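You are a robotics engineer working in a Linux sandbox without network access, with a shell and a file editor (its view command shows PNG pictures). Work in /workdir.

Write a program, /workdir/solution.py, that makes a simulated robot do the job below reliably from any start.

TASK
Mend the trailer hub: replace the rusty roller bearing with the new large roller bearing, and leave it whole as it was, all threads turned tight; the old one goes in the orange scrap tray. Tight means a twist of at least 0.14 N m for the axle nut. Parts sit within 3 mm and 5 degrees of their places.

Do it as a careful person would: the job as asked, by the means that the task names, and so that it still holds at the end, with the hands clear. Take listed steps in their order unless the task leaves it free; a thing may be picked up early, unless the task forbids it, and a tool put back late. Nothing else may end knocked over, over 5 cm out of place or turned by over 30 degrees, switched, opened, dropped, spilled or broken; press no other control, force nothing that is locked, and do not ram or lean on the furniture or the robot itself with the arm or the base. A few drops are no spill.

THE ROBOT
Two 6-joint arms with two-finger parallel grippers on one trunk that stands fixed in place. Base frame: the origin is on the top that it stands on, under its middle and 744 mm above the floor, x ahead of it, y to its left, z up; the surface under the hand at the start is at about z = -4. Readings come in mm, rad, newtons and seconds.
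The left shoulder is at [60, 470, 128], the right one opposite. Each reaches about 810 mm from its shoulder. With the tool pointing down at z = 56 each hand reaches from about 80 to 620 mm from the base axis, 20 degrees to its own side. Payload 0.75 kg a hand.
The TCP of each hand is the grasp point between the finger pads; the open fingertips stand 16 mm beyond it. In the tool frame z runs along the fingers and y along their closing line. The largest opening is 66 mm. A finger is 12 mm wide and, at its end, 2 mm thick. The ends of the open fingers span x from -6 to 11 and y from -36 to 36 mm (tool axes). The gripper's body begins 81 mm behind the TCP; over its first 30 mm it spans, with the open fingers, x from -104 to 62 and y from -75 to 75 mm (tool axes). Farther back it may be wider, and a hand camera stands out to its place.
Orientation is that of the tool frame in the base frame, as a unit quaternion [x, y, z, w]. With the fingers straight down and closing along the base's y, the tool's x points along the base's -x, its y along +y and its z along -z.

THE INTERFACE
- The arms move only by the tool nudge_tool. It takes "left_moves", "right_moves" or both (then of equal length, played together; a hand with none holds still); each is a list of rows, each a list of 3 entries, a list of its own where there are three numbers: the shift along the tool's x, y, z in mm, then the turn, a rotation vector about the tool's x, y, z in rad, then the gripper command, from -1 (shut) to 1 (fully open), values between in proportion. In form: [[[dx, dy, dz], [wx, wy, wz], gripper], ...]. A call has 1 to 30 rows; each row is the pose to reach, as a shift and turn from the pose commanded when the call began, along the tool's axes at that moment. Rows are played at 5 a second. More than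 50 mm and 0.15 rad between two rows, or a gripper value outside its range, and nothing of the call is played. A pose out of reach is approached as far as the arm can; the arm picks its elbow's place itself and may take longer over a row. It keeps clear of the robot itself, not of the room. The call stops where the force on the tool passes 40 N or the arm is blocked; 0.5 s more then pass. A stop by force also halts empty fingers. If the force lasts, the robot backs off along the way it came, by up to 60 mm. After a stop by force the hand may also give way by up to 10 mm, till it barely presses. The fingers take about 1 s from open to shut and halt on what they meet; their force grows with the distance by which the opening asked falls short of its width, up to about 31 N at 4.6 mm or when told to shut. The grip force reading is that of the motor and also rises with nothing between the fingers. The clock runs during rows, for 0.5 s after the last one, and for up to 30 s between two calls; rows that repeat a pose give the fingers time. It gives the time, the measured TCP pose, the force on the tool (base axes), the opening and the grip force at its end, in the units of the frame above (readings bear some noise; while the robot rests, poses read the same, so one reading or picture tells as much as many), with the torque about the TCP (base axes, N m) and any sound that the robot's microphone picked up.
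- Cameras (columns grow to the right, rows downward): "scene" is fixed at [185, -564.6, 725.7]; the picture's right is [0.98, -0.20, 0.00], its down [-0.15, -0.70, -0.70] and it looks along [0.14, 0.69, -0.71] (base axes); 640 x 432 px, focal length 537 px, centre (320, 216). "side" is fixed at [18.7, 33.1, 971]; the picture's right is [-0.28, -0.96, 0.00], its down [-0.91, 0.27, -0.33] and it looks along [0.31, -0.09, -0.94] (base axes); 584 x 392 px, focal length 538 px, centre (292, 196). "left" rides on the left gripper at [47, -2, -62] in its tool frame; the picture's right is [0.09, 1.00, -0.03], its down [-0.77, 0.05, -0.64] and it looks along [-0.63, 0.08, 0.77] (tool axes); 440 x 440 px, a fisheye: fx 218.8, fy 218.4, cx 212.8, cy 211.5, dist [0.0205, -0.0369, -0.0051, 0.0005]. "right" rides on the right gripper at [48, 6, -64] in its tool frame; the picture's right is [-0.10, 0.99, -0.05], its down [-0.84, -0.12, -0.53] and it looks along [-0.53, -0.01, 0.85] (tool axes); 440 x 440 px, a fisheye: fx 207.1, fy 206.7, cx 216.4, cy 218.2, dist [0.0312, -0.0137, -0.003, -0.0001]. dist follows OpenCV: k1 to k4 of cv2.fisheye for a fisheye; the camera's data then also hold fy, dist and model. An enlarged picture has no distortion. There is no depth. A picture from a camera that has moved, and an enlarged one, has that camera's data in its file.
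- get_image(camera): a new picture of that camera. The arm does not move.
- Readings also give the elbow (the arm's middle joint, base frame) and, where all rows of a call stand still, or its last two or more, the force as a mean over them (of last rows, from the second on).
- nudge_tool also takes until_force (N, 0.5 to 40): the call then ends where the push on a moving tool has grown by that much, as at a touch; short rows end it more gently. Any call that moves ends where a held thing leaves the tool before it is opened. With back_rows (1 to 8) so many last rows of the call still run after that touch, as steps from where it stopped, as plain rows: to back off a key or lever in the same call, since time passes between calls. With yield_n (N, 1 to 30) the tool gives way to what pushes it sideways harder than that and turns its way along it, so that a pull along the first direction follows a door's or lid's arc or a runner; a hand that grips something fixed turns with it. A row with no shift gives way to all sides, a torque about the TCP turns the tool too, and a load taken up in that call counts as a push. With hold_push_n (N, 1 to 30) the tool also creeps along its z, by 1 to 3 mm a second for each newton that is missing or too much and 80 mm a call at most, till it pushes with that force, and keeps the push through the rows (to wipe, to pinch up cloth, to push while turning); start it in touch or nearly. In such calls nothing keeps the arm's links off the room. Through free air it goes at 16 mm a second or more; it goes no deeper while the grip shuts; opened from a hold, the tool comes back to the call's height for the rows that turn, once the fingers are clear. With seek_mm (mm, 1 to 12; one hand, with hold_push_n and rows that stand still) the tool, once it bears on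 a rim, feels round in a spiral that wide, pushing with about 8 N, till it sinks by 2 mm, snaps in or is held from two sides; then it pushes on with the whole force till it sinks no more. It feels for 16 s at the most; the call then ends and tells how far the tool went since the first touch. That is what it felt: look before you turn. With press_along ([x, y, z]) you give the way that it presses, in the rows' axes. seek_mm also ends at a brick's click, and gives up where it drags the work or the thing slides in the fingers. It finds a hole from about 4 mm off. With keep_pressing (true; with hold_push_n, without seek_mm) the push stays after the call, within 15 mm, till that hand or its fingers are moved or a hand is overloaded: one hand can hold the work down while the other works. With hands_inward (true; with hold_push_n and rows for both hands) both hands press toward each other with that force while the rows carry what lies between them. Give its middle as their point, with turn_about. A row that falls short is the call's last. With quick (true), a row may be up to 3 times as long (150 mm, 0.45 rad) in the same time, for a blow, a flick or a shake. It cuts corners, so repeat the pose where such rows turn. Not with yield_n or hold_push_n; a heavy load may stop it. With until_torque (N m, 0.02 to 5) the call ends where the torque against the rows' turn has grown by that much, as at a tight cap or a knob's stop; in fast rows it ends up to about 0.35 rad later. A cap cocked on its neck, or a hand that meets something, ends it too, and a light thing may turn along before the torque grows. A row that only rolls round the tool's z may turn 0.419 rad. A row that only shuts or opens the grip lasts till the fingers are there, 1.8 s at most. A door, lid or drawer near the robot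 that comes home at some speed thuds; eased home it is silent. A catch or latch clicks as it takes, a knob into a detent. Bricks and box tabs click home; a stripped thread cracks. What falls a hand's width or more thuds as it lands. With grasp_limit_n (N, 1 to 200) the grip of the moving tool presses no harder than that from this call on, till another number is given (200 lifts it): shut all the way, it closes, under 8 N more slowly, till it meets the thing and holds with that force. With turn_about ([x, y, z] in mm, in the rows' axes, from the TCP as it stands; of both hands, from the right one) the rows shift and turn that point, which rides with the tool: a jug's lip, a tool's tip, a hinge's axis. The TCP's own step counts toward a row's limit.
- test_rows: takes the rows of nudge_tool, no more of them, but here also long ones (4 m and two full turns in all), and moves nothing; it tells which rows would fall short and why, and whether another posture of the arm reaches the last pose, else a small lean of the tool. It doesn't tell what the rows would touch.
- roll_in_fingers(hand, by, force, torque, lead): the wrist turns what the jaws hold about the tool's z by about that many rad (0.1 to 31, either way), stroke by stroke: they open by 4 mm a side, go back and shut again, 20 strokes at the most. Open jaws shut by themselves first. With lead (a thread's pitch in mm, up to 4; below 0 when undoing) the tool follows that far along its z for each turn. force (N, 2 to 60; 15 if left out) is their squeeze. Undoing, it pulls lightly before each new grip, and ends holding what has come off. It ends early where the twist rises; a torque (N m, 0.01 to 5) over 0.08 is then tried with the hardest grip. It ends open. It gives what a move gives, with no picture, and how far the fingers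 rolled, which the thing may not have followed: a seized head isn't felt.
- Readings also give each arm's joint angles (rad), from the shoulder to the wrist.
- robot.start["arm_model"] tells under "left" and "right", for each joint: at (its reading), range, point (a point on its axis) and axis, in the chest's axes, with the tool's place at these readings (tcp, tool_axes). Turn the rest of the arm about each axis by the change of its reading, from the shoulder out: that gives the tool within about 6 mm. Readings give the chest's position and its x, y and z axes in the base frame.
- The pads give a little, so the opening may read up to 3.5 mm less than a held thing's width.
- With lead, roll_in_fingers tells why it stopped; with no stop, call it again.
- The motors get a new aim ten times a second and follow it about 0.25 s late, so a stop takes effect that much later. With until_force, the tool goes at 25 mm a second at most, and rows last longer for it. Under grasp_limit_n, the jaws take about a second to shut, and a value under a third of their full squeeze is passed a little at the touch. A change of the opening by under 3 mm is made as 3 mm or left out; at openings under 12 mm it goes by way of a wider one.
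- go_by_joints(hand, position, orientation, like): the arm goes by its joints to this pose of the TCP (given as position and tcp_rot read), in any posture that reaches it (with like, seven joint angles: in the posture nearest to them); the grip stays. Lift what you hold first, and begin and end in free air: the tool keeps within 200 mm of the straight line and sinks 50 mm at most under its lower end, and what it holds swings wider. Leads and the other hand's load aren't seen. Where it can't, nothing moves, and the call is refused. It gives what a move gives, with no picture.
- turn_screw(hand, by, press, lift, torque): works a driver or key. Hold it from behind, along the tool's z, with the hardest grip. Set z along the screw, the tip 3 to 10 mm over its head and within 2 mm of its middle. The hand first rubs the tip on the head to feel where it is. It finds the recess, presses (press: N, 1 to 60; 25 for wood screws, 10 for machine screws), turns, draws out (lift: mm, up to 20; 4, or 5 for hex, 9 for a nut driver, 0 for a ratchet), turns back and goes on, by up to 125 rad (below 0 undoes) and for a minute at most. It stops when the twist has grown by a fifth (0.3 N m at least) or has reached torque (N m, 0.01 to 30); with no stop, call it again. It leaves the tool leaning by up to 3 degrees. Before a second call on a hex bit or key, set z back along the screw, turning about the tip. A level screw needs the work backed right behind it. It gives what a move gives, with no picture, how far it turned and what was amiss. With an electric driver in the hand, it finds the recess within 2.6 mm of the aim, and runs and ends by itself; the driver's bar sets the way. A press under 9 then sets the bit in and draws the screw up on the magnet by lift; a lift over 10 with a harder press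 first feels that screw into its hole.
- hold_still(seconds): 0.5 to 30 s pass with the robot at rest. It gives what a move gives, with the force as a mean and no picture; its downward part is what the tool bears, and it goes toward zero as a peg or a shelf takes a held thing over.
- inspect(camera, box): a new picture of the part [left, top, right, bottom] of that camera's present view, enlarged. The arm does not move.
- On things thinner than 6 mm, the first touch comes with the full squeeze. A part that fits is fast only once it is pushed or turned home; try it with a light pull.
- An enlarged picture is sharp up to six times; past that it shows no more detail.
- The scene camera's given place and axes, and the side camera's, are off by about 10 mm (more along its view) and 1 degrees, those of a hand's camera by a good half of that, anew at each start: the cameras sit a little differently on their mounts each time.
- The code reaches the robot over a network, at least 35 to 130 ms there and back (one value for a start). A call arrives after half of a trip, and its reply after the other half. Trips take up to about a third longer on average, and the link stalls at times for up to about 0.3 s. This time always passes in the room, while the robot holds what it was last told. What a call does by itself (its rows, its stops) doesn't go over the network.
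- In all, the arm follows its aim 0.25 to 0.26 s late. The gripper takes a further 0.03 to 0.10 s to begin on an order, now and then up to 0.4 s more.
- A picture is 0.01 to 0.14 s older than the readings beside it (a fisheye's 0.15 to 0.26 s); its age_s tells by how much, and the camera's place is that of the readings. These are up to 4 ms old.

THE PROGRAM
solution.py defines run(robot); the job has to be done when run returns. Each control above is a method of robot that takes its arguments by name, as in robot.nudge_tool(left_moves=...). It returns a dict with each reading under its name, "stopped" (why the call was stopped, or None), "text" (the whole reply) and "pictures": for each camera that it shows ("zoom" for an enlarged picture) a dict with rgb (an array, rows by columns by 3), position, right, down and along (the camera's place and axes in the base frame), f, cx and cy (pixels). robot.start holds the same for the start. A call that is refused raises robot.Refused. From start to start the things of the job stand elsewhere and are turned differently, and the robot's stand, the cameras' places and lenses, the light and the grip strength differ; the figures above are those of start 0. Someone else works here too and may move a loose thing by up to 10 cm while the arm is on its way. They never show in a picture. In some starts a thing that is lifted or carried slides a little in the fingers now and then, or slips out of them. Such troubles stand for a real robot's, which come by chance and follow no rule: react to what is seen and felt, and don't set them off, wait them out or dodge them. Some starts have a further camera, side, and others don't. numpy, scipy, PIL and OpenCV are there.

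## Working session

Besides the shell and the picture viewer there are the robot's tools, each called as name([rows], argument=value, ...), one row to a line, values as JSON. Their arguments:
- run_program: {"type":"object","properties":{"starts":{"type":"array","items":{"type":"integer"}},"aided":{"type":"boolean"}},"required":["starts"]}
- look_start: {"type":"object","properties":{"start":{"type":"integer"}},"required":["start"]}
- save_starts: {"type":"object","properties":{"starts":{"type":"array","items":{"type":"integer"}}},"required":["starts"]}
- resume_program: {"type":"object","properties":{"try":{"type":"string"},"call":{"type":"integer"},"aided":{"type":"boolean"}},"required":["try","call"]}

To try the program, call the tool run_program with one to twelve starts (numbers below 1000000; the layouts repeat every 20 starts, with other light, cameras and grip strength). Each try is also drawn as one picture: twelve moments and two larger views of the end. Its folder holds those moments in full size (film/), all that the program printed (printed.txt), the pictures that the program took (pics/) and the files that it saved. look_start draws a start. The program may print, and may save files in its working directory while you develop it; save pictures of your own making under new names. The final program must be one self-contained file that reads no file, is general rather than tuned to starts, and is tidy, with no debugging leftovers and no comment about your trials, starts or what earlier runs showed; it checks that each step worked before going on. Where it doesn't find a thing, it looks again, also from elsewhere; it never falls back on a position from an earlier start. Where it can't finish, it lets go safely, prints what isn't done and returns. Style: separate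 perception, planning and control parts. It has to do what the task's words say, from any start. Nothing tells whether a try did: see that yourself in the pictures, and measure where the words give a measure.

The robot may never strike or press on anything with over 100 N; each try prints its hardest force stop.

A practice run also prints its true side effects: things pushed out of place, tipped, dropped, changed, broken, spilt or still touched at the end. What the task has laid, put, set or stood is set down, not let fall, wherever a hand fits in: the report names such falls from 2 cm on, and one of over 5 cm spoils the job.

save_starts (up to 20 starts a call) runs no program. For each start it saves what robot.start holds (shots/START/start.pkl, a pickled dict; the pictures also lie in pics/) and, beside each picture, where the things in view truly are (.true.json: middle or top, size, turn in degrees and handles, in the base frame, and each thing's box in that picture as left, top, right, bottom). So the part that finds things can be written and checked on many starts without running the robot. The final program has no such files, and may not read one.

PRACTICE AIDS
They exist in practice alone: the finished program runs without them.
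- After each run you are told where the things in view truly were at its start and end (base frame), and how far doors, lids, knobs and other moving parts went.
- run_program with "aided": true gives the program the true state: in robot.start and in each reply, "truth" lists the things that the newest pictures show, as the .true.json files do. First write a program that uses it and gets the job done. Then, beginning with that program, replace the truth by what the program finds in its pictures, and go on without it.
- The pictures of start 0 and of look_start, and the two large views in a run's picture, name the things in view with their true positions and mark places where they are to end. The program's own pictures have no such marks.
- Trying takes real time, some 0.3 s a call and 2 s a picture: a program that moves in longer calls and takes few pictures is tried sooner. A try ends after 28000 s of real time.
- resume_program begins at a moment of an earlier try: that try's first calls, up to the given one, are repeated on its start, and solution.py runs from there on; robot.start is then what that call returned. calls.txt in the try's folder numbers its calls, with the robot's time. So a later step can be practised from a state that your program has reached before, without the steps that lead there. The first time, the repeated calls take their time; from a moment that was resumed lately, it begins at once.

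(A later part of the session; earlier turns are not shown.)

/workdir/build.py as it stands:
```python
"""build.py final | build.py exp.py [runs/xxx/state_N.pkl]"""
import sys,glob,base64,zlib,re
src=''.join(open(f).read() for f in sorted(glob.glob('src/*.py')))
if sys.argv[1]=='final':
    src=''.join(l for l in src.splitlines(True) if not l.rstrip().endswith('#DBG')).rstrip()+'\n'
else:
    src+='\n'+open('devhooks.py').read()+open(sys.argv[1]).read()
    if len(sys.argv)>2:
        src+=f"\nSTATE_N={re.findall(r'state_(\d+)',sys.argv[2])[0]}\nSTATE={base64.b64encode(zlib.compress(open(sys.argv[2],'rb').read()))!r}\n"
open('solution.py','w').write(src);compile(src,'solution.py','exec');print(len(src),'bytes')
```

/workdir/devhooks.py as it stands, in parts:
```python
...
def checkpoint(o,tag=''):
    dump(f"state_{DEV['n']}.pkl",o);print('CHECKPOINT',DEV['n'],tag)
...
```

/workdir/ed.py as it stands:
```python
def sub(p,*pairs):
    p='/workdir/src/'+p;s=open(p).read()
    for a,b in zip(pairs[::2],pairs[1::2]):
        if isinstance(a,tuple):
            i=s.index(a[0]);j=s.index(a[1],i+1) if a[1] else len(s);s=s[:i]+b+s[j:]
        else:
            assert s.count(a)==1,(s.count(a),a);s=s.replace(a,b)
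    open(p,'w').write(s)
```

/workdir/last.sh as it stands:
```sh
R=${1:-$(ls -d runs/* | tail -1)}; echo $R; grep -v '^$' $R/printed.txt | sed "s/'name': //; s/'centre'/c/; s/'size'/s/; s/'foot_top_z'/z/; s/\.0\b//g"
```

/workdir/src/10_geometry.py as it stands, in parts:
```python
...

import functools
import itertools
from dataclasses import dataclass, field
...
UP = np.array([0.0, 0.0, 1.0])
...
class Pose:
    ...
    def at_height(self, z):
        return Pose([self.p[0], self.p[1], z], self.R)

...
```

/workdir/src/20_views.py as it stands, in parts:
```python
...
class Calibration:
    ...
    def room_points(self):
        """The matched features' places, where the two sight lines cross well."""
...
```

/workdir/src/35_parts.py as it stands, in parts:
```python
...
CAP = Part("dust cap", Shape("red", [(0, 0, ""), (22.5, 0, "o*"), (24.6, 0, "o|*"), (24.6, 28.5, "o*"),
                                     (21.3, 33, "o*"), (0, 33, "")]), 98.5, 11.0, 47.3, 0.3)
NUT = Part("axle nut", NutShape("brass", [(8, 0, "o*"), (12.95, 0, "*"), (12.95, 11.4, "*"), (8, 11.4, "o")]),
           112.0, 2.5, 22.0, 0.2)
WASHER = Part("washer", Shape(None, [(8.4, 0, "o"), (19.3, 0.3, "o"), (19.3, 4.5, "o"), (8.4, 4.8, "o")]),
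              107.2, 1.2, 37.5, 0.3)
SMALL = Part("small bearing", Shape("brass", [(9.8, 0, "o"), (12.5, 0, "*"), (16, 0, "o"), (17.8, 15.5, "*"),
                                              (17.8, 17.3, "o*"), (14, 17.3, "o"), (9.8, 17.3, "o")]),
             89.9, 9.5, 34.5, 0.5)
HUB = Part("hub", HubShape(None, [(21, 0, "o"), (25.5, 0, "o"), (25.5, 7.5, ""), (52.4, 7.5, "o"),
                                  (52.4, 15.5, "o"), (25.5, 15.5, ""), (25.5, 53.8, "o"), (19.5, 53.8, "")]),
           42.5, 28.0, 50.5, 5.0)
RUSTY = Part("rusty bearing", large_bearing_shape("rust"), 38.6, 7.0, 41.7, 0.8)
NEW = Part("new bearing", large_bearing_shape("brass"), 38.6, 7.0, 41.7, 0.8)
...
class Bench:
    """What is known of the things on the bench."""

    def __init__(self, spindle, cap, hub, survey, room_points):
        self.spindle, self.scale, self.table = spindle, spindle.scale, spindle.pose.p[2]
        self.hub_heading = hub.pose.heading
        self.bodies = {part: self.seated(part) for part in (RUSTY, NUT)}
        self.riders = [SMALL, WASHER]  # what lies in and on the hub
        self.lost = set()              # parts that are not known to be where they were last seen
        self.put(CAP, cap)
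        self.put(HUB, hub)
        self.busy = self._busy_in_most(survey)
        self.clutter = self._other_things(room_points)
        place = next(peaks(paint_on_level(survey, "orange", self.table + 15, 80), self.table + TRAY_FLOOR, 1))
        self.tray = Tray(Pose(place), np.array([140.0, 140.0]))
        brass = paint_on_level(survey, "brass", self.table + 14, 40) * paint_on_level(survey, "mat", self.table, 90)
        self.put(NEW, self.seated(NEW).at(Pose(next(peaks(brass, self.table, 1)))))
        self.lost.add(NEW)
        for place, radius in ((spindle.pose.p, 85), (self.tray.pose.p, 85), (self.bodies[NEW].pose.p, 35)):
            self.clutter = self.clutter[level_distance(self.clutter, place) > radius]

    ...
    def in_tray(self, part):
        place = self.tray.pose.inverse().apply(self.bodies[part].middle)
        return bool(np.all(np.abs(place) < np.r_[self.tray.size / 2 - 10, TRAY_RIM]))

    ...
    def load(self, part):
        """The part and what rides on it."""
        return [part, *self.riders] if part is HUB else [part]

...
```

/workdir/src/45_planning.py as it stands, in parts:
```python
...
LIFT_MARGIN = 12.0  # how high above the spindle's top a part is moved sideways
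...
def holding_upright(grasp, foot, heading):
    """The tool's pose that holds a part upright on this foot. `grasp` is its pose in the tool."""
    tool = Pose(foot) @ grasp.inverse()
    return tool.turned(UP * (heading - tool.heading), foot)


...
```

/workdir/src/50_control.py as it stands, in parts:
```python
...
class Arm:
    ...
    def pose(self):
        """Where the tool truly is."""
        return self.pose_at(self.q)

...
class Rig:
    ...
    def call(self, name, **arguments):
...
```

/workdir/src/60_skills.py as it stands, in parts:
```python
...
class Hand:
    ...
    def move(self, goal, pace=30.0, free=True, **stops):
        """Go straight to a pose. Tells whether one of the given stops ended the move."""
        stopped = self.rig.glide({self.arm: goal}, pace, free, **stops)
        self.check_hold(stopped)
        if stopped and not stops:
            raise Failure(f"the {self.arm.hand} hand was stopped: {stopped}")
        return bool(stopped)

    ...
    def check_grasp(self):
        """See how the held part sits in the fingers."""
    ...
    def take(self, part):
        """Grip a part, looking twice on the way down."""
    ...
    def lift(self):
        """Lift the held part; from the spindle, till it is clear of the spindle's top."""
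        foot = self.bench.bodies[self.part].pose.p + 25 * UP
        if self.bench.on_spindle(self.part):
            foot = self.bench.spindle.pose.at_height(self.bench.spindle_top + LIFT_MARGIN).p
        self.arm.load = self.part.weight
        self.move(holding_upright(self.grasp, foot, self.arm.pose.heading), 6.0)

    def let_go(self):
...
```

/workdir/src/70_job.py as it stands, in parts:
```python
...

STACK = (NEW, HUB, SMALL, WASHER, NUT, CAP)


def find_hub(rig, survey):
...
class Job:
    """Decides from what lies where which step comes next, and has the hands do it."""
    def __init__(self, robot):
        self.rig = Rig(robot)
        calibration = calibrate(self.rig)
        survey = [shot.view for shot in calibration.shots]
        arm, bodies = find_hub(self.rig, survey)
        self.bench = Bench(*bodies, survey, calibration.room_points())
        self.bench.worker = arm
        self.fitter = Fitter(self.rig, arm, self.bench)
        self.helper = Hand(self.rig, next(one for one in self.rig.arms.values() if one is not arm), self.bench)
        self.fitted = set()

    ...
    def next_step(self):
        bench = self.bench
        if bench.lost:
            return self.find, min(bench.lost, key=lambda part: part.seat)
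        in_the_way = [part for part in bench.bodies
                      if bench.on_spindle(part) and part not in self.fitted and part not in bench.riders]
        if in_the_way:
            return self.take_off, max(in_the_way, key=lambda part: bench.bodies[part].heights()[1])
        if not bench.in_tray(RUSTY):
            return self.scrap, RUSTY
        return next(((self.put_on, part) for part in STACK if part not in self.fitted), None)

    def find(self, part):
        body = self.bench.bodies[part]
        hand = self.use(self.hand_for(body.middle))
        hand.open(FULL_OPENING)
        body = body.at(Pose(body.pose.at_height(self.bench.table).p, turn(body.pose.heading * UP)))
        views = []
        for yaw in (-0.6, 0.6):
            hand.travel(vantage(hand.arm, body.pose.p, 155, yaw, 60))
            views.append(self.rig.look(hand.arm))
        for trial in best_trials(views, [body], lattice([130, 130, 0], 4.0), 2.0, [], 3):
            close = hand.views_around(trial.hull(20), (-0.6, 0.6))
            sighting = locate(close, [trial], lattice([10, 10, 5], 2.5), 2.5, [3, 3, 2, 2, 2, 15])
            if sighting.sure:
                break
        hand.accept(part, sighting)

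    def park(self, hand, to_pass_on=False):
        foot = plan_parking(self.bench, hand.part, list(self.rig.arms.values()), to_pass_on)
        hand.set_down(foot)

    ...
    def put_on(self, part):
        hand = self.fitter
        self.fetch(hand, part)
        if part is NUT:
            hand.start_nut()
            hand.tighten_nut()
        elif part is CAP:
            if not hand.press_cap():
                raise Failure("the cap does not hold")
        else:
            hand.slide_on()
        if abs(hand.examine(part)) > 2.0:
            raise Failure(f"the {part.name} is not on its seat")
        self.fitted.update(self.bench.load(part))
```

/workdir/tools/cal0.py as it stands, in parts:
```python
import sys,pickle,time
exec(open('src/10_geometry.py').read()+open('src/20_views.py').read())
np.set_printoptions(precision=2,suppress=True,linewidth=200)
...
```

```bash
cd /workdir && cat > /tmp/e.py <<'EOF'
from ed import sub
sub('35_parts.py',
"    def __init__(self, spindle, cap, hub, survey, room_points):\n",
"    def __init__(self, worker, spindle, cap, hub, survey, room_points):\n        self.worker = worker  # the arm that works at the spindle\n")
sub('70_job.py',
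"""        self.bench = Bench(*bodies, survey, calibration.room_points())
        self.bench.worker = arm
""","""        self.bench = Bench(arm, *bodies, survey, calibration.room_points())
""",
"    def find(self, part):\n",
'''    def finish(self):
        """Do step after step; after a mishap, free the hands and go on from how things lie."""
        mishaps = collections.Counter()
        for step, part in iter(self.next_step, None):
            checkpoint(self, f'{step.__name__} {part.name}')  #DBG
            try:
                step(part)
            except (Failure, self.rig.robot.Refused) as mishap:
                print(f"Mishap: {mishap}")
                mishaps[step, part] += 1
                if mishaps[step, part] > MOST_MISHAPS:
                    raise

    def free_hand(self, part):
        """Put down what a hand still holds."""
        hand = self.fitter if self.fitter.part is part else self.helper
        if hand.arm.load:
            hand.lift()
            self.park(hand)
        else:
            hand.let_go()

    def find(self, part):
''',
"""        bench = self.bench
        if bench.lost:
""","""        bench = self.bench
        if self.fitter.part or self.helper.part:
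            return self.free_hand, self.fitter.part or self.helper.part
        if bench.lost:
""",
"STACK = (NEW, HUB, SMALL, WASHER, NUT, CAP)\n","STACK = (NEW, HUB, SMALL, WASHER, NUT, CAP)\nMOST_MISHAPS = 4  # in any one step\n",
"        self.fitted.update(self.bench.load(part))\n\n\n",
'''        self.fitted.update(self.bench.load(part))

    def leave(self):
        """Put down whatever is held and take the hands away."""
        for hand in (self.fitter, self.helper):
            for action in (lambda: hand.part and self.free_hand(hand.part), lambda: hand.part and hand.let_go(), hand.rest):
                with contextlib.suppress(Failure, self.rig.robot.Refused):
                    action()

    def not_done(self):
        undone = [f"the {part.name} is not fitted" for part in STACK if part not in self.fitted]
        return undone + ["the rusty bearing is not in the tray"] * (not self.bench.in_tray(RUSTY))


def run(robot):
    try:
        job = Job(robot)
    except (Failure, robot.Refused) as mishap:
        print(f"Nothing is done: {mishap}.")
        return
    with contextlib.suppress(Failure, robot.Refused):
        job.finish()
    job.leave()
    print("Not done: " + "; ".join(job.not_done()) + "." if job.not_done() else "The hub is mended.")
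''')
sub('10_geometry.py',"import functools\n","import collections\nimport contextlib\nimport functools\n")
EOF
PYTHONPATH=. python3 /tmp/e.py && cat > exp.py <<'EOF'
def experiment(robot,job):
    job=job or Job(robot)
    try: job.finish();print('DONE')
    except (Failure,robot.Refused): print('GAVE UP',job.not_done())
    checkpoint(job,'end');job.leave()
EOF
cp exp.py exp_full.py; python3 build.py exp.py
cat > sum.sh <<'EOF'
# one-line-per-event summary of runs matching a prefix
for R in $(ls -d runs/$1*); do echo "== $R"; grep -E '^(CHECKPOINT|Mishap|DONE|GAVE|Traceback|[A-Za-z]*Error|hub |Not|The hub)|stopped' $R/printed.txt | grep -v 'torque grew' | sed 's/CHECKPOINT //' | cut -c1-170 | tr '\n' ';' ; echo; done
EOF
```

```text
91167 bytes
```

run_program(starts=[0,1,2,3,4,5], aided=true)

```text
start 0: the program ran to its end; ended at 1044 s after 622 calls; force stops 1, the hardest at 40 N; side effects: none; picture: runs/047_start0/film.png
truly, at the start (base frame, mm): large roller bearing middle [280.0, -205.0, 4.0], turned 168.0 degrees; trailer hub middle [348.0, -7.0, 67.0], turned -84.0 degrees; dust cap middle [348.0, -7.0, 114.0], turned -84.0 degrees; scrap top [368.0, 259.0, 0.0], turned -74.0 degrees; orange scrap tray middle [368.0, 259.0, 10.0], turned -74.0 degrees; trailer hub leaflet middle [585.0, 35.0, 127.0], turned -82.0 degrees; orange blade fuse middle [319.0, -362.0, 19.0], turned -135.0 degrees; green blade fuse middle [349.0, -392.0, 19.0], turned -135.0 degrees; green blade fuse middle [278.0, -404.0, 19.0], turned -135.0 degrees; yellow blade fuse middle [308.0, -434.0, 19.0], turned -135.0 degrees; orange blade fuse middle [379.0, -421.0, 19.0], turned -135.0 degrees; fuse stand middle [343.0, -428.0, 5.0], turned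 -135.0 degrees
truly, at the end (base frame, mm): large roller bearing middle [348.0, -7.0, 43.0], turned -149.0 degrees; trailer hub middle [349.0, -7.0, 67.0], turned -84.0 degrees; axle washer middle [304.0, -156.0, -2.0], turned 53.0 degrees; axle nut middle [348.0, -7.0, 117.0], turned 42.0 degrees; dust cap middle [348.0, -7.0, 114.0], turned -80.0 degrees; rusty roller bearing middle [362.0, 262.0, 8.0], turned -42.0 degrees; scrap top [368.0, 259.0, 0.0], turned -74.0 degrees; green blade fuse middle [278.0, -404.0, 19.0], turned -135.0 degrees; orange blade fuse middle [319.0, -362.0, 19.0], turned -135.0 degrees; yellow blade fuse middle [308.0, -434.0, 19.0], turned -135.0 degrees; green blade fuse middle [349.0, -392.0, 19.0], turned -135.0 degrees; red blade fuse middle [338.0, -463.0, 19.0], turned -135.0 degrees; orange blade fuse middle [379.0, -421.0, 19.0], turned -135.0 degrees; fuse stand middle [343.0, -428.0, 5.0], turned -135.0 degrees; yellow blade fuse middle [367.0, -493.0, 19.0], turned -135.0 degrees; blue blade fuse middle [409.0, -451.0, 19.0], turned -135.0 degrees

start 1: the program ran to its end; ended at 919 s after 559 calls; force stops 0; side effects: none; picture: runs/047_start1/film.png
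truly, at the start (base frame, mm): large roller bearing middle [334.0, -152.0, 4.0], turned 0.0 degrees; trailer hub middle [372.0, 106.0, 66.0], turned -97.0 degrees; dust cap middle [372.0, 106.0, 111.0], turned -97.0 degrees; scrap top [409.0, 323.0, 0.0], turned -84.0 degrees; orange scrap tray middle [409.0, 323.0, 10.0], turned -84.0 degrees; orange blade fuse middle [199.0, -275.0, 21.0], turned -110.0 degrees; green blade fuse middle [241.0, -290.0, 21.0], turned -110.0 degrees; orange blade fuse middle [283.0, -305.0, 21.0], turned -110.0 degrees; blue blade fuse middle [325.0, -320.0, 21.0], turned -110.0 degrees; trailer hub leaflet middle [591.0, 67.0, 125.0], turned -96.0 degrees; fuse stand middle [251.0, -327.0, 6.0], turned -110.0 degrees; green blade fuse middle [178.0, -334.0, 21.0], turned -110.0 degrees; yellow blade fuse middle [220.0, -349.0, 21.0], turned -110.0 degrees; red blade fuse middle [262.0, -364.0, 21.0], turned -110.0 degrees; yellow blade fuse middle [304.0, -379.0, 21.0], turned -110.0 degrees
truly, at the end (base frame, mm): large roller bearing middle [372.0, 106.0, 42.0], turned 27.0 degrees; trailer hub middle [373.0, 106.0, 66.0], turned -97.0 degrees; axle nut middle [372.0, 106.0, 114.0], turned -61.0 degrees; dust cap middle [372.0, 106.0, 111.0], turned -27.0 degrees; rusty roller bearing middle [410.0, 323.0, 8.0], turned -69.0 degrees; scrap top [409.0, 323.0, 0.0], turned -84.0 degrees; red blade fuse middle [262.0, -364.0, 21.0], turned -110.0 degrees; yellow blade fuse middle [220.0, -349.0, 21.0], turned -110.0 degrees; yellow blade fuse middle [304.0, -379.0, 21.0], turned -110.0 degrees; orange blade fuse middle [283.0, -305.0, 21.0], turned -110.0 degrees; green blade fuse middle [241.0, -290.0, 21.0], turned -110.0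 degrees; green blade fuse middle [178.0, -334.0, 21.0], turned -110.0 degrees; blue blade fuse middle [325.0, -320.0, 21.0], turned -110.0 degrees; fuse stand middle [251.0, -327.0, 6.0], turned -110.0 degrees; orange blade fuse middle [199.0, -275.0, 21.0], turned -110.0 degrees; orange scrap tray middle [409.0, 323.0, 10.0], turned -84.0 degrees

start 2: the program ran to its end; ended at 487 s after 267 calls; force stops 2, the hardest at 61 N; side effects: none; picture: runs/047_start2/film.png
truly, at the start (base frame, mm): large roller bearing middle [308.0, -179.0, 6.0], turned -121.0 degrees; trailer hub middle [326.0, -60.0, 67.0], turned -85.0 degrees; dust cap middle [326.0, -60.0, 111.0], turned -85.0 degrees; scrap top [371.0, 103.0, 2.0], turned -116.0 degrees; orange scrap tray middle [371.0, 103.0, 13.0], turned -116.0 degrees; trailer hub leaflet middle [575.0, -111.0, 123.0], turned -83.0 degrees; blue blade fuse middle [351.0, -463.0, 25.0], turned -68.0 degrees; orange blade fuse middle [307.0, -480.0, 25.0], turned -68.0 degrees; green blade fuse middle [263.0, -498.0, 25.0], turned -68.0 degrees; orange blade fuse middle [219.0, -515.0, 25.0], turned -68.0 degrees; yellow blade fuse middle [376.0, -525.0, 25.0], turned -68.0 degrees
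truly, at the end (base frame, mm): large roller bearing middle [308.0, -179.0, 6.0], turned -121.0 degrees; trailer hub middle [184.0, -166.0, 25.0], turned -85.0 degrees; small roller bearing middle [185.0, -166.0, 53.0], turned -85.0 degrees; axle washer middle [184.0, -166.0, 63.0], turned -81.0 degrees; axle nut middle [154.0, -50.0, 4.0], turned -171.0 degrees; dust cap middle [344.0, -270.0, 15.0], turned -102.0 degrees; rusty roller bearing middle [326.0, -60.0, 44.0], turned -92.0 degrees; scrap top [371.0, 103.0, 2.0], turned -116.0 degrees; orange scrap tray middle [371.0, 103.0, 13.0], turned -116.0 degrees; trailer hub leaflet middle [575.0, -111.0, 123.0], turned -83.0 degrees; orange blade fuse middle [307.0, -480.0, 25.0], turned -68.0 degrees; green blade fuse middle [263.0, -498.0, 25.0], turned -68.0 degrees; blue blade fuse middle [351.0, -463.0, 25.0], turned -68.0 degrees; orange blade fuse middle [219.0, -515.0, 25.0], turned -68.0 degrees; fuse stand middle [297.0, -520.0, 9.0], turned -68.0 degrees; red blade fuse middle [331.0, -542.0, 25.0], turned -68.0 degrees

start 3: the program ran to its end; ended at 965 s after 568 calls; force stops 0; side effects: none; picture: runs/047_start3/film.png
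truly, at the start (base frame, mm): large roller bearing middle [226.0, -174.0, 7.0], turned -15.0 degrees; trailer hub middle [332.0, -76.0, 71.0], turned -94.0 degrees; dust cap middle [332.0, -76.0, 118.0], turned -94.0 degrees; scrap top [312.0, 167.0, 3.0], turned -109.0 degrees; orange scrap tray middle [312.0, 167.0, 13.0], turned -109.0 degrees; trailer hub leaflet middle [511.0, -171.0, 124.0], turned -88.0 degrees; orange blade fuse middle [295.0, -464.0, 24.0], turned -90.0 degrees; green blade fuse middle [250.0, -464.0, 24.0], turned -90.0 degrees; blue blade fuse middle [339.0, -465.0, 24.0], turned -90.0 degrees; orange blade fuse middle [206.0, -464.0, 24.0], turned -90.0 degrees; fuse stand middle [272.0, -496.0, 9.0], turned -90.0 degrees; red blade fuse middle [294.0, -527.0, 24.0], turned -90.0 degrees; yellow blade fuse middle [250.0, -527.0, 24.0], turned -90.0 degrees; yellow blade fuse middle [339.0, -527.0, 24.0], turned -90.0 degrees; green blade fuse middle [205.0, -527.0, 24.0], turned -90.0 degrees
truly, at the end (base frame, mm): large roller bearing middle [332.0, -76.0, 47.0], turned -20.0 degrees; trailer hub middle [331.0, -77.0, 71.0], turned -94.0 degrees; axle nut middle [332.0, -76.0, 121.0], turned 129.0 degrees; dust cap middle [332.0, -76.0, 118.0], turned -81.0 degrees; rusty roller bearing middle [311.0, 168.0, 11.0], turned -27.0 degrees; scrap top [312.0, 167.0, 3.0], turned -109.0 degrees; green blade fuse middle [250.0, -464.0, 24.0], turned -90.0 degrees; orange blade fuse middle [206.0, -464.0, 24.0], turned -90.0 degrees; orange blade fuse middle [295.0, -464.0, 24.0], turned -90.0 degrees; blue blade fuse middle [339.0, -465.0, 24.0], turned -90.0 degrees; yellow blade fuse middle [250.0, -527.0, 24.0], turned -90.0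 degrees; fuse stand middle [272.0, -496.0, 9.0], turned -90.0 degrees; green blade fuse middle [205.0, -527.0, 24.0], turned -90.0 degrees; red blade fuse middle [294.0, -527.0, 24.0], turned -90.0 degrees; yellow blade fuse middle [339.0, -527.0, 24.0], turned -90.0 degrees; orange scrap tray middle [312.0, 167.0, 13.0], turned -109.0 degrees

start 4: the program ran to its end; ended at 1035 s after 649 calls; force stops 0; side effects: none; picture: runs/047_start4/film.png
truly, at the start (base frame, mm): large roller bearing middle [408.0, -185.0, 8.0], turned 11.0 degrees; trailer hub middle [332.0, 28.0, 68.0], turned -91.0 degrees; dust cap middle [332.0, 28.0, 113.0], turned -91.0 degrees; scrap top [380.0, 231.0, 4.0], turned -91.0 degrees; orange scrap tray middle [380.0, 231.0, 15.0], turned -91.0 degrees; orange blade fuse middle [252.0, -303.0, 26.0], turned -107.0 degrees; green blade fuse middle [296.0, -317.0, 26.0], turned -107.0 degrees; trailer hub leaflet middle [550.0, -51.0, 130.0], turned -89.0 degrees; orange blade fuse middle [340.0, -330.0, 26.0], turned -107.0 degrees; blue blade fuse middle [385.0, -344.0, 26.0], turned -107.0 degrees; fuse stand middle [309.0, -355.0, 10.0], turned -107.0 degrees; green blade fuse middle [233.0, -366.0, 26.0], turned -107.0 degrees; yellow blade fuse middle [277.0, -379.0, 26.0], turned -107.0 degrees; red blade fuse middle [322.0, -393.0, 26.0], turned -107.0 degrees; yellow blade fuse middle [366.0, -406.0, 26.0], turned -107.0 degrees
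truly, at the end (base frame, mm): large roller bearing middle [332.0, 28.0, 45.0], turned 93.0 degrees; trailer hub middle [332.0, 28.0, 68.0], turned -92.0 degrees; axle nut middle [332.0, 28.0, 116.0], turned 137.0 degrees; dust cap middle [332.0, 28.0, 113.0], turned -91.0 degrees; rusty roller bearing middle [380.0, 232.0, 12.0], turned -52.0 degrees; scrap top [380.0, 231.0, 4.0], turned -91.0 degrees; green blade fuse middle [233.0, -366.0, 26.0], turned -107.0 degrees; yellow blade fuse middle [277.0, -379.0, 26.0], turned -107.0 degrees; orange blade fuse middle [252.0, -303.0, 26.0], turned -107.0 degrees; green blade fuse middle [296.0, -317.0, 26.0], turned -107.0 degrees; red blade fuse middle [322.0, -393.0, 26.0], turned -107.0 degrees; orange blade fuse middle [340.0, -330.0, 26.0], turned -107.0 degrees; fuse stand middle [309.0, -355.0, 10.0], turned -107.0 degrees; yellow blade fuse middle [366.0, -406.0, 26.0], turned -107.0 degrees; blue blade fuse middle [385.0, -344.0, 26.0], turned -107.0 degrees; orange scrap tray middle [380.0, 231.0, 15.0], turned -91.0 degrees

start 5: the program ran to its end; ended at 619 s after 407 calls; force stops 3, the hardest at 68 N; side effects: none; picture: runs/047_start5/film.png
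truly, at the start (base frame, mm): large roller bearing middle [241.0, -108.0, 6.0], turned 22.0 degrees; trailer hub middle [341.0, -11.0, 69.0], turned -87.0 degrees; dust cap middle [341.0, -11.0, 116.0], turned -87.0 degrees; scrap top [327.0, 224.0, 2.0], turned -55.0 degrees; orange scrap tray middle [327.0, 224.0, 12.0], turned -55.0 degrees; trailer hub leaflet middle [576.0, 71.0, 121.0], turned -80.0 degrees; orange blade fuse middle [265.0, -361.0, 21.0], turned -132.0 degrees; green blade fuse middle [296.0, -389.0, 21.0], turned -132.0 degrees; green blade fuse middle [226.0, -405.0, 21.0], turned -132.0 degrees; orange blade fuse middle [327.0, -417.0, 21.0], turned -132.0 degrees; yellow blade fuse middle [257.0, -433.0, 21.0], turned -132.0 degrees; fuse stand middle [292.0, -425.0, 7.0], turned -132.0 degrees; blue blade fuse middle [358.0, -444.0, 21.0], turned -132.0 degrees; red blade fuse middle [288.0, -460.0, 21.0], turned -132.0 degrees
truly, at the end (base frame, mm): large roller bearing middle [241.0, -108.0, 6.0], turned 22.0 degrees; trailer hub middle [341.0, -11.0, 69.0], turned -101.0 degrees; small roller bearing middle [185.0, 84.0, 16.0], turned -16.0 degrees; axle washer middle [349.0, -128.0, 0.0], turned -48.0 degrees; axle nut middle [242.0, -193.0, 4.0], turned 56.0 degrees; dust cap middle [143.0, 65.0, 15.0], turned -94.0 degrees; rusty roller bearing middle [341.0, -11.0, 45.0], turned -90.0 degrees; scrap top [327.0, 224.0, 2.0], turned -55.0 degrees; orange blade fuse middle [265.0, -361.0, 21.0], turned -132.0 degrees; green blade fuse middle [226.0, -405.0, 21.0], turned -132.0 degrees; green blade fuse middle [296.0, -389.0, 21.0], turned -132.0 degrees; yellow blade fuse middle [257.0, -433.0, 21.0], turned -132.0 degrees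; orange blade fuse middle [327.0, -417.0, 21.0], turned -132.0 degrees; red blade fuse middle [288.0, -460.0, 21.0], turned -132.0 degrees; fuse stand middle [292.0, -425.0, 7.0], turned -132.0 degrees; blue blade fuse middle [358.0, -444.0, 21.0], turned -132.0 degrees
```

```bash
cd /workdir && bash sum.sh 047
```

```text
== runs/047_start0
hub [347.8  -5.7  -5.5] 1.023 0.82;hub [347.6  -5.6  -6.2] 1.024 0.79;69 find new bearing;81 take_off dust cap;121 take_off axle nut;246 take_off hub;  [265] 458 r nu12 tip=[338.8 -19.3 132.4] ax=[0.6 0.9] y=0.38 F=[-5 -9 -8] Tz=0.0 w=52.0 {'stopped': 'the force on the tool passed its limit at 40 N (the readings are fr;Mishap: the right hand was stopped: stopped in row 4 (right hand): the force on the tool passed its limit at 40 N (the readings are from after the stop); the commanded po;266 free_hand hub;Mishap: the hub is not where it was;283 find hub;295 take_off rusty bearing;325 put_on new bearing;371 put_on hub;423 put_on axle nut;580 put_on dust cap;DONE;621 end;
== runs/047_start1
hub [374.1 106.7  -2.9] 0.995 0.87;hub [374.  106.8  -3.4] 0.995 0.86;69 find new bearing;82 take_off dust cap;124 take_off axle nut;206 take_off hub;234 take_off rusty bearing;261 put_on new bearing;335 put_on hub;383 put_on axle nut;520 put_on dust cap;DONE;558 end;
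== runs/047_start2
hub [323.9 -59.9  -1.3] 0.978 0.84;hub [324.1 -59.9  -1.3] 0.976 0.79;69 find new bearing;82 take_off dust cap;121 take_off axle nut;217 take_off hub;239 take_off rusty bearing;  [255] 470 l nu19 tip=[323.4 -59.4 103.8] ax=[ 2.8 -4.5] y=-0.00 F=[-4 10 -2] Tz=0.07 w=14.4 {'stopped': 'the held thing left the tool'};Mishap: the rusty bearing slipped out of the fingers;256 find rusty bearing;  [260] 476 l nu18 tip=[322.1 -57.4 103.6] ax=[ 3.2 -6. ] y=0.02 F=[-4  8  1] Tz=0.33 w=14.4 {'stopped': 'the force on the tool passed its limit at 61 N (the readings are;Mishap: the left hand was stopped: stopped in row 3 (left hand): the force on the tool passed its limit at 61 N (the readings are from after the stop); the commanded pose;260 find rusty bearing;  [261] 478 l nu4 tip=[322.8 -57.9 104.3] ax=[ 2.1 -3.9] y=0.00 F=[-3  7 -1] Tz=0.03 w=14.0 {'stopped': 'the arm was blocked (hand on something outside)'};Mishap: the left hand was stopped: stopped in row 4 (left hand): the arm was blocked (hand on something outside); the commanded pose is now the measured one;261 find rusty bearing;  [264] 482 l nu4 tip=[322.7 -57.5 103.9] ax=[ 2.4 -4.5] y=-0.00 F=[ 5 -9  8] Tz=-0.04 w=14.0 {'stopped': 'the force on the tool passed its limit at 42 N (the readings ar;Mishap: the left hand was stopped: stopped in row 4 (left hand): the force on the tool passed its limit at 42 N (the readings are from after the stop); the commanded pose;264 find rusty bearing;  [265] 484 l nu5 tip=[322.8 -57.7 104.1] ax=[ 2.1 -4.1] y=-0.00 F=[-4  8 -1] Tz=-0.02 w=14.0 {'stopped': 'the arm was blocked (hand on something outside)'};Mishap: the left hand was stopped: stopped in row 5 (left hand): the arm was blocked (hand on something outside); the commanded pose is now the measured one;265 find rusty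 bearing;  [266] 486 l nu5 tip=[322.6 -57.4 104. ] ax=[ 2.2 -4.1] y=-0.01 F=[-2  5  0] Tz=0.0 w=14.0 {'stopped': 'the arm was blocked (hand on something outside)'};Mishap: the left hand was stopped: stopped in row 5 (left hand): the arm was blocked (hand on something outside); the commanded pose is now the measured one;GAVE UP ['the new bearing is not fitted', 'the hub is not fitted', 'the small bearing is not fitted', 'the washer is not fitted', 'the axle nut is not fitted', 'the dust ;266 end;  [267] 487 l nu5 tip=[322.6 -57.4 103.9] ax=[ 2.2 -4.2] y=-0.01 F=[-2  6  0] Tz=0.01 w=14.0 {'stopped': 'the arm was blocked (hand on something outside)'};
== runs/047_start3
hub [338.  -76.3  -1.5] 1.032 0.79;hub [338.  -76.4  -1.9] 1.032 0.76;69 find new bearing;81 take_off dust cap;137 take_off axle nut;225 take_off hub;255 take_off rusty bearing;312 put_on new bearing;348 put_on hub;396 put_on axle nut;515 put_on dust cap;DONE;567 end;
== runs/047_start4
hub [337.2  26.7  -0.5] 0.991 0.82;hub [337.1  26.6  -1.1] 0.993 0.81;69 find new bearing;84 take_off dust cap;121 take_off axle nut;221 take_off hub;244 take_off rusty bearing;273 put_on new bearing;354 put_on hub;400 put_on axle nut;596 put_on dust cap;DONE;648 end;
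== runs/047_start5
hub [344.  -11.   -3.2] 1.026 0.78;hub [344.2 -11.   -3.7] 1.027 0.77;69 find new bearing;82 take_off dust cap;118 take_off axle nut;221 take_off hub;  [236] 403 r nu12 tip=[342.9 -20.1 103.2] ax=[-3.5 -5.8] y=0.36 F=[ -6 -11  -8] Tz=0.05 w=51.8 {'stopped': 'the force on the tool passed its limit at 47 N (the readings ;Mishap: the right hand was stopped: stopped in row 4 (right hand): the force on the tool passed its limit at 47 N (the readings are from after the stop); the commanded po;237 free_hand hub;  [239] 409 r nu12 tip=[346.2 -22.1 116.9] ax=[-3.  -4.7] y=0.37 F=[ -8 -11  -8] Tz=0.04 w=51.8 {'stopped': 'the arm was blocked'};Mishap: the right hand was stopped: stopped in row 4 (right hand): the arm was blocked; the commanded pose is now the measured one;240 free_hand hub;  [242] 415 r nu12 tip=[344.4 -26.9 107.9] ax=[-3.2 -5.8] y=0.37 F=[ -5 -10  -8] Tz=0.04 w=48.4 {'stopped': 'the force on the tool passed its limit at 49 N (the readings ;Mishap: the right hand was stopped: stopped in row 4 (right hand): the force on the tool passed its limit at 49 N (the readings are from after the stop); the commanded po;243 free_hand hub;  [245] 421 r nu12 tip=[345.1 -19.1 144.8] ax=[-1.2 -2.4] y=0.36 F=[ -7 -10  -4] Tz=0.01 w=10.9 {'stopped': 'the force on the tool passed its limit at 68 N (the readings ;Mishap: the hub slipped out of the fingers;246 find hub;Mishap: the hub is not where it was;279 find hub;Mishap: the hub is not where it was;312 find hub;Mishap: the hub is not where it was;341 find hub;Mishap: the hub is not where it was;374 find hub;Mishap: the hub is not where it was;GAVE UP ['the new bearing is not fitted', 'the hub is not fitted', 'the small bearing is not fitted', 'the washer is not fitted', 'the axle nut is not fitted', 'the dust ;406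 end;
```

```bash
cd /workdir && python3 build.py final
```

```text
85898 bytes
```

run_program(starts=[3])

```text
start 3: the program ran to its end; ended at 415 s after 294 calls; force stops 0; side effects: none; picture: runs/048_start3/film.png
truly, at the start (base frame, mm): large roller bearing middle [226.0, -174.0, 7.0], turned -15.0 degrees; trailer hub middle [332.0, -76.0, 71.0], turned -94.0 degrees; dust cap middle [332.0, -76.0, 118.0], turned -94.0 degrees; scrap top [312.0, 167.0, 3.0], turned -109.0 degrees; orange scrap tray middle [312.0, 167.0, 13.0], turned -109.0 degrees; trailer hub leaflet middle [511.0, -171.0, 124.0], turned -88.0 degrees; orange blade fuse middle [295.0, -464.0, 24.0], turned -90.0 degrees; green blade fuse middle [250.0, -464.0, 24.0], turned -90.0 degrees; blue blade fuse middle [339.0, -465.0, 24.0], turned -90.0 degrees; orange blade fuse middle [206.0, -464.0, 24.0], turned -90.0 degrees; fuse stand middle [272.0, -496.0, 9.0], turned -90.0 degrees; red blade fuse middle [294.0, -527.0, 24.0], turned -90.0 degrees; yellow blade fuse middle [250.0, -527.0, 24.0], turned -90.0 degrees; yellow blade fuse middle [339.0, -527.0, 24.0], turned -90.0 degrees; green blade fuse middle [205.0, -527.0, 24.0], turned -90.0 degrees
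truly, at the end (base frame, mm): large roller bearing middle [226.0, -174.0, 7.0], turned -15.0 degrees; trailer hub middle [332.0, -76.0, 71.0], turned -94.0 degrees; dust cap middle [330.0, -79.0, 121.0], turned -90.0 degrees; scrap top [312.0, 167.0, 3.0], turned -109.0 degrees; green blade fuse middle [250.0, -464.0, 24.0], turned -90.0 degrees; orange blade fuse middle [206.0, -464.0, 24.0], turned -90.0 degrees; orange blade fuse middle [295.0, -464.0, 24.0], turned -90.0 degrees; blue blade fuse middle [339.0, -465.0, 24.0], turned -90.0 degrees; yellow blade fuse middle [250.0, -527.0, 24.0], turned -90.0 degrees; fuse stand middle [272.0, -496.0, 9.0], turned -90.0 degrees; green blade fuse middle [205.0, -527.0, 24.0], turned -90.0 degrees; red blade fuse middle [294.0, -527.0, 24.0], turned -90.0 degrees; yellow blade fuse middle [339.0, -527.0, 24.0], turned -90.0 degrees; orange scrap tray middle [312.0, 167.0, 13.0], turned -109.0 degrees; trailer hub leaflet middle [511.0, -171.0, 124.0], turned -88.0 degrees
Mishap: the dust cap is not where it was
Mishap: the dust cap is not where it was
Mishap: the dust cap is not where it was
Mishap: the dust cap is not where it was
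Mishap: the dust cap is not where it was
Mishap: the dust cap is not where it was
Mishap: the dust cap is not where it was
Not done: the new bearing is not fitted; the hub is not fitted; the small bearing is not fitted; the washer is not fitted; the axle nut is not fitted; the dust cap is not fitted; the rusty bearing is not in the tray.
```

```bash
cd /workdir && cat > seg.sh <<'EOF'
# seg.sh run from to : log between checkpoints
bash last.sh runs/$1 | awk -v a="CHECKPOINT $2 " -v b="CHECKPOINT $3 " 'index($0,a)==1{f=1} index($0,b)==1{if(f)exit} f' | cut -c1-${4:-175}
EOF
bash seg.sh 047_start0 246 295; echo; bash seg.sh 047_start5 221 246
```

```text
CHECKPOINT 246 take_off hub
  [247] 433 r nu1 tip=[ 283.  -120.1   34.9] ax=[0.  0.3] y=-1.20 F=[ 0  0 -3] Tz=0 w=66 
  [248] 436 r nu15 tip=[347.9  -6.3 148. ] ax=[0.5 4.4] y=0.41 F=[-4 -7 -4] Tz=0.01 w=66 
   SEE#21 hub c=[347.1  -5.7] z=37.3 h=51 t=0.3 d=[-0.5 -0.1  0.1] sup=0.78 paint=1.00  0.5s
  [251] 440 r nu3 tip=[346.6  -6.1 127.9] ax=[0.6 4.5] y=0.41 F=[ 6 10  2] Tz=0 w=66 
  [252] 441 r nu1 tip=[346.7  -5.8 119.5] ax=[0.6 4.5] y=0.41 F=[ 6 10  2] Tz=0.01 w=66 
   SEE#22 hub c=[347.   -5.6] z=37 h=51 t=0.2 d=[-0.6 -0.  -0.3] sup=0.75 paint=1.00  0.5s
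  [255] 445 r nu11 tip=[345.4  -5.1  66.5] ax=[0.7 4.5] y=0.41 F=[0 2 2] Tz=-0.01 w=66 
     trim 6 miss [ 0.2  0.2 -0.3]
  [262] 452 r nu2 tip=[346.7  -5.1  65.6] ax=[0.7 4.4] y=0.41 F=[-2 -4  2] Tz=0.01 w=52.3 
  [263] 456 r nu19 tip=[348.   -5.1 163.2] ax=[0.7 4.2] y=0.41 F=[ -7 -10 -10] Tz=0.04 w=52.3 
  [264] 457 r nu1 tip=[348.7  -4.4 166.2] ax=[0.7 4.2] y=0.41 F=[ -7 -11 -11] Tz=0.01 w=52.3 
  [265] 458 r nu12 tip=[338.8 -19.3 132.4] ax=[0.6 0.9] y=0.38 F=[-5 -9 -8] Tz=0 w=52 {'stopped': 'the force on the tool passed its limit at 40 N (the readings are from ', 'he
Mishap: the right hand was stopped: stopped in row 4 (right hand): the force on the tool passed its limit at 40 N (the readings are from after the stop); the commanded pose is
CHECKPOINT 266 free_hand hub
  [267] 462 r nu7 tip=[340.4 -17.8 159.9] ax=[1.4 5.1] y=0.39 F=[ 4  6 -5] Tz=-0.02 w=51.7 
  [268] 463 r nu1 tip=[341.5 -14.7 172.5] ax=[1.9 6.2] y=0.38 F=[ -4  -7 -10] Tz=-0.02 w=51.7 
  [269] 463 r go0 tip=[341.7 -15.  174.1] ax=[1.9 6.3] y=0.39 F=[-1 -2 -6] Tz=0.02 w=51.7 
  [270] 464 r nu1 tip=[339.  -17.7 166.3] ax=[1.3 5. ] y=0.39 F=[ 1  0 -4] Tz=0.03 w=51.7 
  [271] 467 r nu11 tip=[175.1 -65.8 162.9] ax=[0.8 4. ] y=0.11 F=[ 3  8 -5] Tz=0.02 w=51.7 
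  [272] 469 r nu9 tip=[174.5 -64.7  44.9] ax=[0.9 4.7] y=0.12 F=[0 3 5] Tz=0.03 w=52 
   TRUTH hub [176,-61] z[-17,108] y-84 t40 | small [173,-81] z[47,88] y-85 t40
   SEE#23 hub c=[174.5 -57.7] z=4.5 h=46 t=15.8 d=[ 0.   7.4 -5.7] sup=0.30 paint=1.00 UNSURE 0.2s
     grasp change [-14.4   1.6   5.9] [ -0.6 -15.2   4.9]
  [275] 472 r nu5 tip=[175.7 -65.1  31. ] ax=[1.1 4.7] y=0.11 F=[0 2 2] Tz=0 w=52 
  [276] 474 r nu6 tip=[176.  -63.3  29.2] ax=[1.3 5.4] y=0.11 F=[-1  2 10] Tz=-0.01 w=52 
  [277] 476 r nu6 tip=[176.5 -62.2  28.7] ax=[1.4 5.8] y=0.11 F=[ 1  3 11] Tz=-0.03 w=51.7 
  [278] 478 r nu7 tip=[176.6 -61.5  28.2] ax=[1.4 6. ] y=0.11 F=[ 1  6 11] Tz=-0.01 w=51.7 
  [279] 479 r nu2 tip=[176.6 -61.5  28.2] ax=[1.4 6. ] y=0.11 F=[1 4 4] Tz=-0.01 w=51.7 
  [280] 480 r nu2 tip=[176.5 -61.5  28.2] ax=[1.4 6. ] y=0.11 F=[ 0 -2  0] Tz=-0.01 w=65.8 
  [281] 483 r nu8 tip=[176.  -64.7  84.4] ax=[1.2 5.8] y=0.11 F=[ 0 -1 -4] Tz=0 w=65.8 
   TRUTH hub [177,-55] z[-4,51] y-87 t0 | small [177,-56] z[44,61] y-96 t0
   SEE#24 hub c=[171.7 -60.8] z=-6.7 h=60 t=0.1 d=[-3.3  6.7 -0.4] sup=0.21 paint=1.00 UNSURE 0.3s
Mishap: the hub is not where it was
CHECKPOINT 283 find hub
  [284] 486 r nu8 tip=[ 128.1 -107.8  148.2] ax=[-0.  -0.4] y=-0.68 F=[ 0  0 -4] Tz=0.01 w=65.8 
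   TRUTH rusty [347,-7] z[35,52] y-84 t0
  [287] 491 r nu11 tip=[ 195.5 -124.2  147.9] ax=[ 0.1 -0. ] y=0.68 F=[-2 -4 -2] Tz=0.01 w=65.8 
   TRUTH washer [304,-156] z[-4,1] y53 t180
  [290] 494 r nu5 tip=[192.1 -95.5  90.8] ax=[-0.1 -0.4] y=0.65 F=[-2 -5 -2] Tz=0.05 w=65.8 
  [293] 498 r nu11 tip=[148.4 -79.   92.8] ax=[0.2 0.5] y=-0.66 F=[ 0  0 -3] Tz=-0.02 w=65.8 
   SEE#25 hub c=[176.7 -54.3] z=-5.7 h=48 t=0.2 d=[-2.3  1.2  0.6] sup=0.68 paint=1.00  0.4s

CHECKPOINT 221 take_off hub
  [222] 383 r nu11 tip=[343.9 -12.2 150.1] ax=[-0.1 -0. ] y=0.34 F=[ -7 -10  -4] Tz=-0.04 w=65.5 
   SEE#20 hub c=[343.8 -11. ] z=39.8 h=47 t=0.3 d=[-0.4 -0.1  0. ] sup=0.77 paint=1.00  0.5s
  [225] 387 r nu3 tip=[344.7 -12.5 129.4] ax=[0.2 0.1] y=0.35 F=[5 8 2] Tz=-0.02 w=65.5 
  [226] 388 r nu1 tip=[345.  -10.7 125.2] ax=[0.2 0.3] y=0.34 F=[0 0 2] Tz=0.02 w=65.5 
   SEE#21 hub c=[343.8 -10.9] z=39.9 h=47 t=0.3 d=[-0.4  0.1  0. ] sup=0.70 paint=1.00  0.5s
  [229] 392 r nu11 tip=[343.8  -9.7  67.7] ax=[-0.1 -0. ] y=0.34 F=[1 2 3] Tz=-0.03 w=65.5 
     trim 3 miss [ 0.4 -0.2  0.4]
  [233] 396 r nu2 tip=[344.2 -10.9  69.2] ax=[-0.1 -0.5] y=0.35 F=[-3 -6 -1] Tz=0 w=52.1 
  [234] 401 r nu19 tip=[344.7 -10.1 166.2] ax=[-0.1 -0.7] y=0.34 F=[-4 -5 -7] Tz=-0.02 w=52.1 
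  [235] 402 r nu1 tip=[344.7 -10.1 169. ] ax=[-0.  -0.6] y=0.34 F=[ -6 -10  -9] Tz=0.02 w=52.1 
  [236] 403 r nu12 tip=[342.9 -20.1 103.2] ax=[-3.5 -5.8] y=0.36 F=[ -6 -11  -8] Tz=0.05 w=51.8 {'stopped': 'the force on the tool passed its limit at 47 N (the readings are f
Mishap: the right hand was stopped: stopped in row 4 (right hand): the force on the tool passed its limit at 47 N (the readings are from after the stop); the commanded pose is
CHECKPOINT 237 free_hand hub
  [238] 408 r nu13 tip=[344.8  -8.7 185.8] ax=[1.  0.9] y=0.35 F=[ 1  2 -4] Tz=0 w=51.8 
  [239] 409 r nu12 tip=[346.2 -22.1 116.9] ax=[-3.  -4.7] y=0.37 F=[ -8 -11  -8] Tz=0.04 w=51.8 {'stopped': 'the arm was blocked'}
Mishap: the right hand was stopped: stopped in row 4 (right hand): the arm was blocked; the commanded pose is now the measured one
CHECKPOINT 240 free_hand hub
  [241] 413 r nu11 tip=[346.4 -12.7 184. ] ax=[1.3 0.5] y=0.35 F=[ -5 -10 -10] Tz=0.01 w=51.8 
  [242] 415 r nu12 tip=[344.4 -26.9 107.9] ax=[-3.2 -5.8] y=0.37 F=[ -5 -10  -8] Tz=0.04 w=48.4 {'stopped': 'the force on the tool passed its limit at 49 N (the readings are f
Mishap: the right hand was stopped: stopped in row 4 (right hand): the force on the tool passed its limit at 49 N (the readings are from after the stop); the commanded pose is
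CHECKPOINT 243 free_hand hub
  [244] 419 r nu12 tip=[345.2 -10.2 180.7] ax=[0.7 0.3] y=0.35 F=[-5 -9 -9] Tz=-0.02 w=47.9 
  [245] 421 r nu12 tip=[345.1 -19.1 144.8] ax=[-1.2 -2.4] y=0.36 F=[ -7 -10  -4] Tz=0.01 w=10.9 {'stopped': 'the force on the tool passed its limit at 68 N (the readings are f
Mishap: the hub slipped out of the fingers
```

```bash
cd /workdir && cat > exp.py <<'EOF'
def experiment(robot,job):
    h=job.fitter;b=job.bench
    h.take(HUB)
    h.arm.load=HUB.weight
    for z in (b.bodies[HUB].pose.p[2]+15,b.bodies[HUB].pose.p[2]+50,b.spindle_top+LIFT_MARGIN):
        h.move(holding_upright(h.grasp,b.spindle.pose.at_height(z).p,h.arm.pose.heading),6.0)
        h.check_grasp()
        r=job.rig.call('get_image',camera='scene')
        print([(t['name'],t.get('centre'),t.get('foot_top_z'),t.get('tilt')) for t in r['truth'] if 'bearing' in t['name'] or t['name']=='trailer hub'])
EOF
python3 build.py exp.py runs/047_start5/state_221.pkl
```

```text
996707 bytes
```

resume_program(try="047_start5", call=221, aided=true)

```text
start 5: the program ran to its end; ended at 411 s after 29 calls; force stops 0; side effects: hb hub is still touched; picture: runs/049_start5/film.png
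truly, at the start (base frame, mm): large roller bearing middle [241.0, -108.0, 6.0], turned 22.0 degrees; trailer hub middle [341.0, -11.0, 69.0], turned -87.0 degrees; dust cap middle [341.0, -11.0, 116.0], turned -87.0 degrees; scrap top [327.0, 224.0, 2.0], turned -55.0 degrees; orange scrap tray middle [327.0, 224.0, 12.0], turned -55.0 degrees; trailer hub leaflet middle [576.0, 71.0, 121.0], turned -80.0 degrees; orange blade fuse middle [265.0, -361.0, 21.0], turned -132.0 degrees; green blade fuse middle [296.0, -389.0, 21.0], turned -132.0 degrees; green blade fuse middle [226.0, -405.0, 21.0], turned -132.0 degrees; orange blade fuse middle [327.0, -417.0, 21.0], turned -132.0 degrees; yellow blade fuse middle [257.0, -433.0, 21.0], turned -132.0 degrees; fuse stand middle [292.0, -425.0, 7.0], turned -132.0 degrees; blue blade fuse middle [358.0, -444.0, 21.0], turned -132.0 degrees; red blade fuse middle [288.0, -460.0, 21.0], turned -132.0 degrees
truly, at the end (base frame, mm): large roller bearing middle [241.0, -108.0, 6.0], turned 22.0 degrees; trailer hub middle [341.0, -11.0, 169.0], turned -88.0 degrees; small roller bearing middle [341.0, -10.0, 199.0], turned -87.0 degrees; axle washer middle [341.0, -10.0, 210.0], turned -87.0 degrees; axle nut middle [242.0, -193.0, 4.0], turned 56.0 degrees; dust cap middle [157.0, 67.0, 15.0], turned -100.0 degrees; rusty roller bearing middle [341.0, -11.0, 45.0], turned -87.0 degrees; scrap top [327.0, 224.0, 2.0], turned -55.0 degrees; trailer hub leaflet middle [576.0, 71.0, 121.0], turned -80.0 degrees; orange scrap tray middle [327.0, 224.0, 12.0], turned -55.0 degrees; orange blade fuse middle [265.0, -361.0, 21.0], turned -132.0 degrees; green blade fuse middle [296.0, -389.0, 21.0], turned -132.0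 degrees; orange blade fuse middle [327.0, -417.0, 21.0], turned -132.0 degrees; green blade fuse middle [226.0, -405.0, 21.0], turned -132.0 degrees
```

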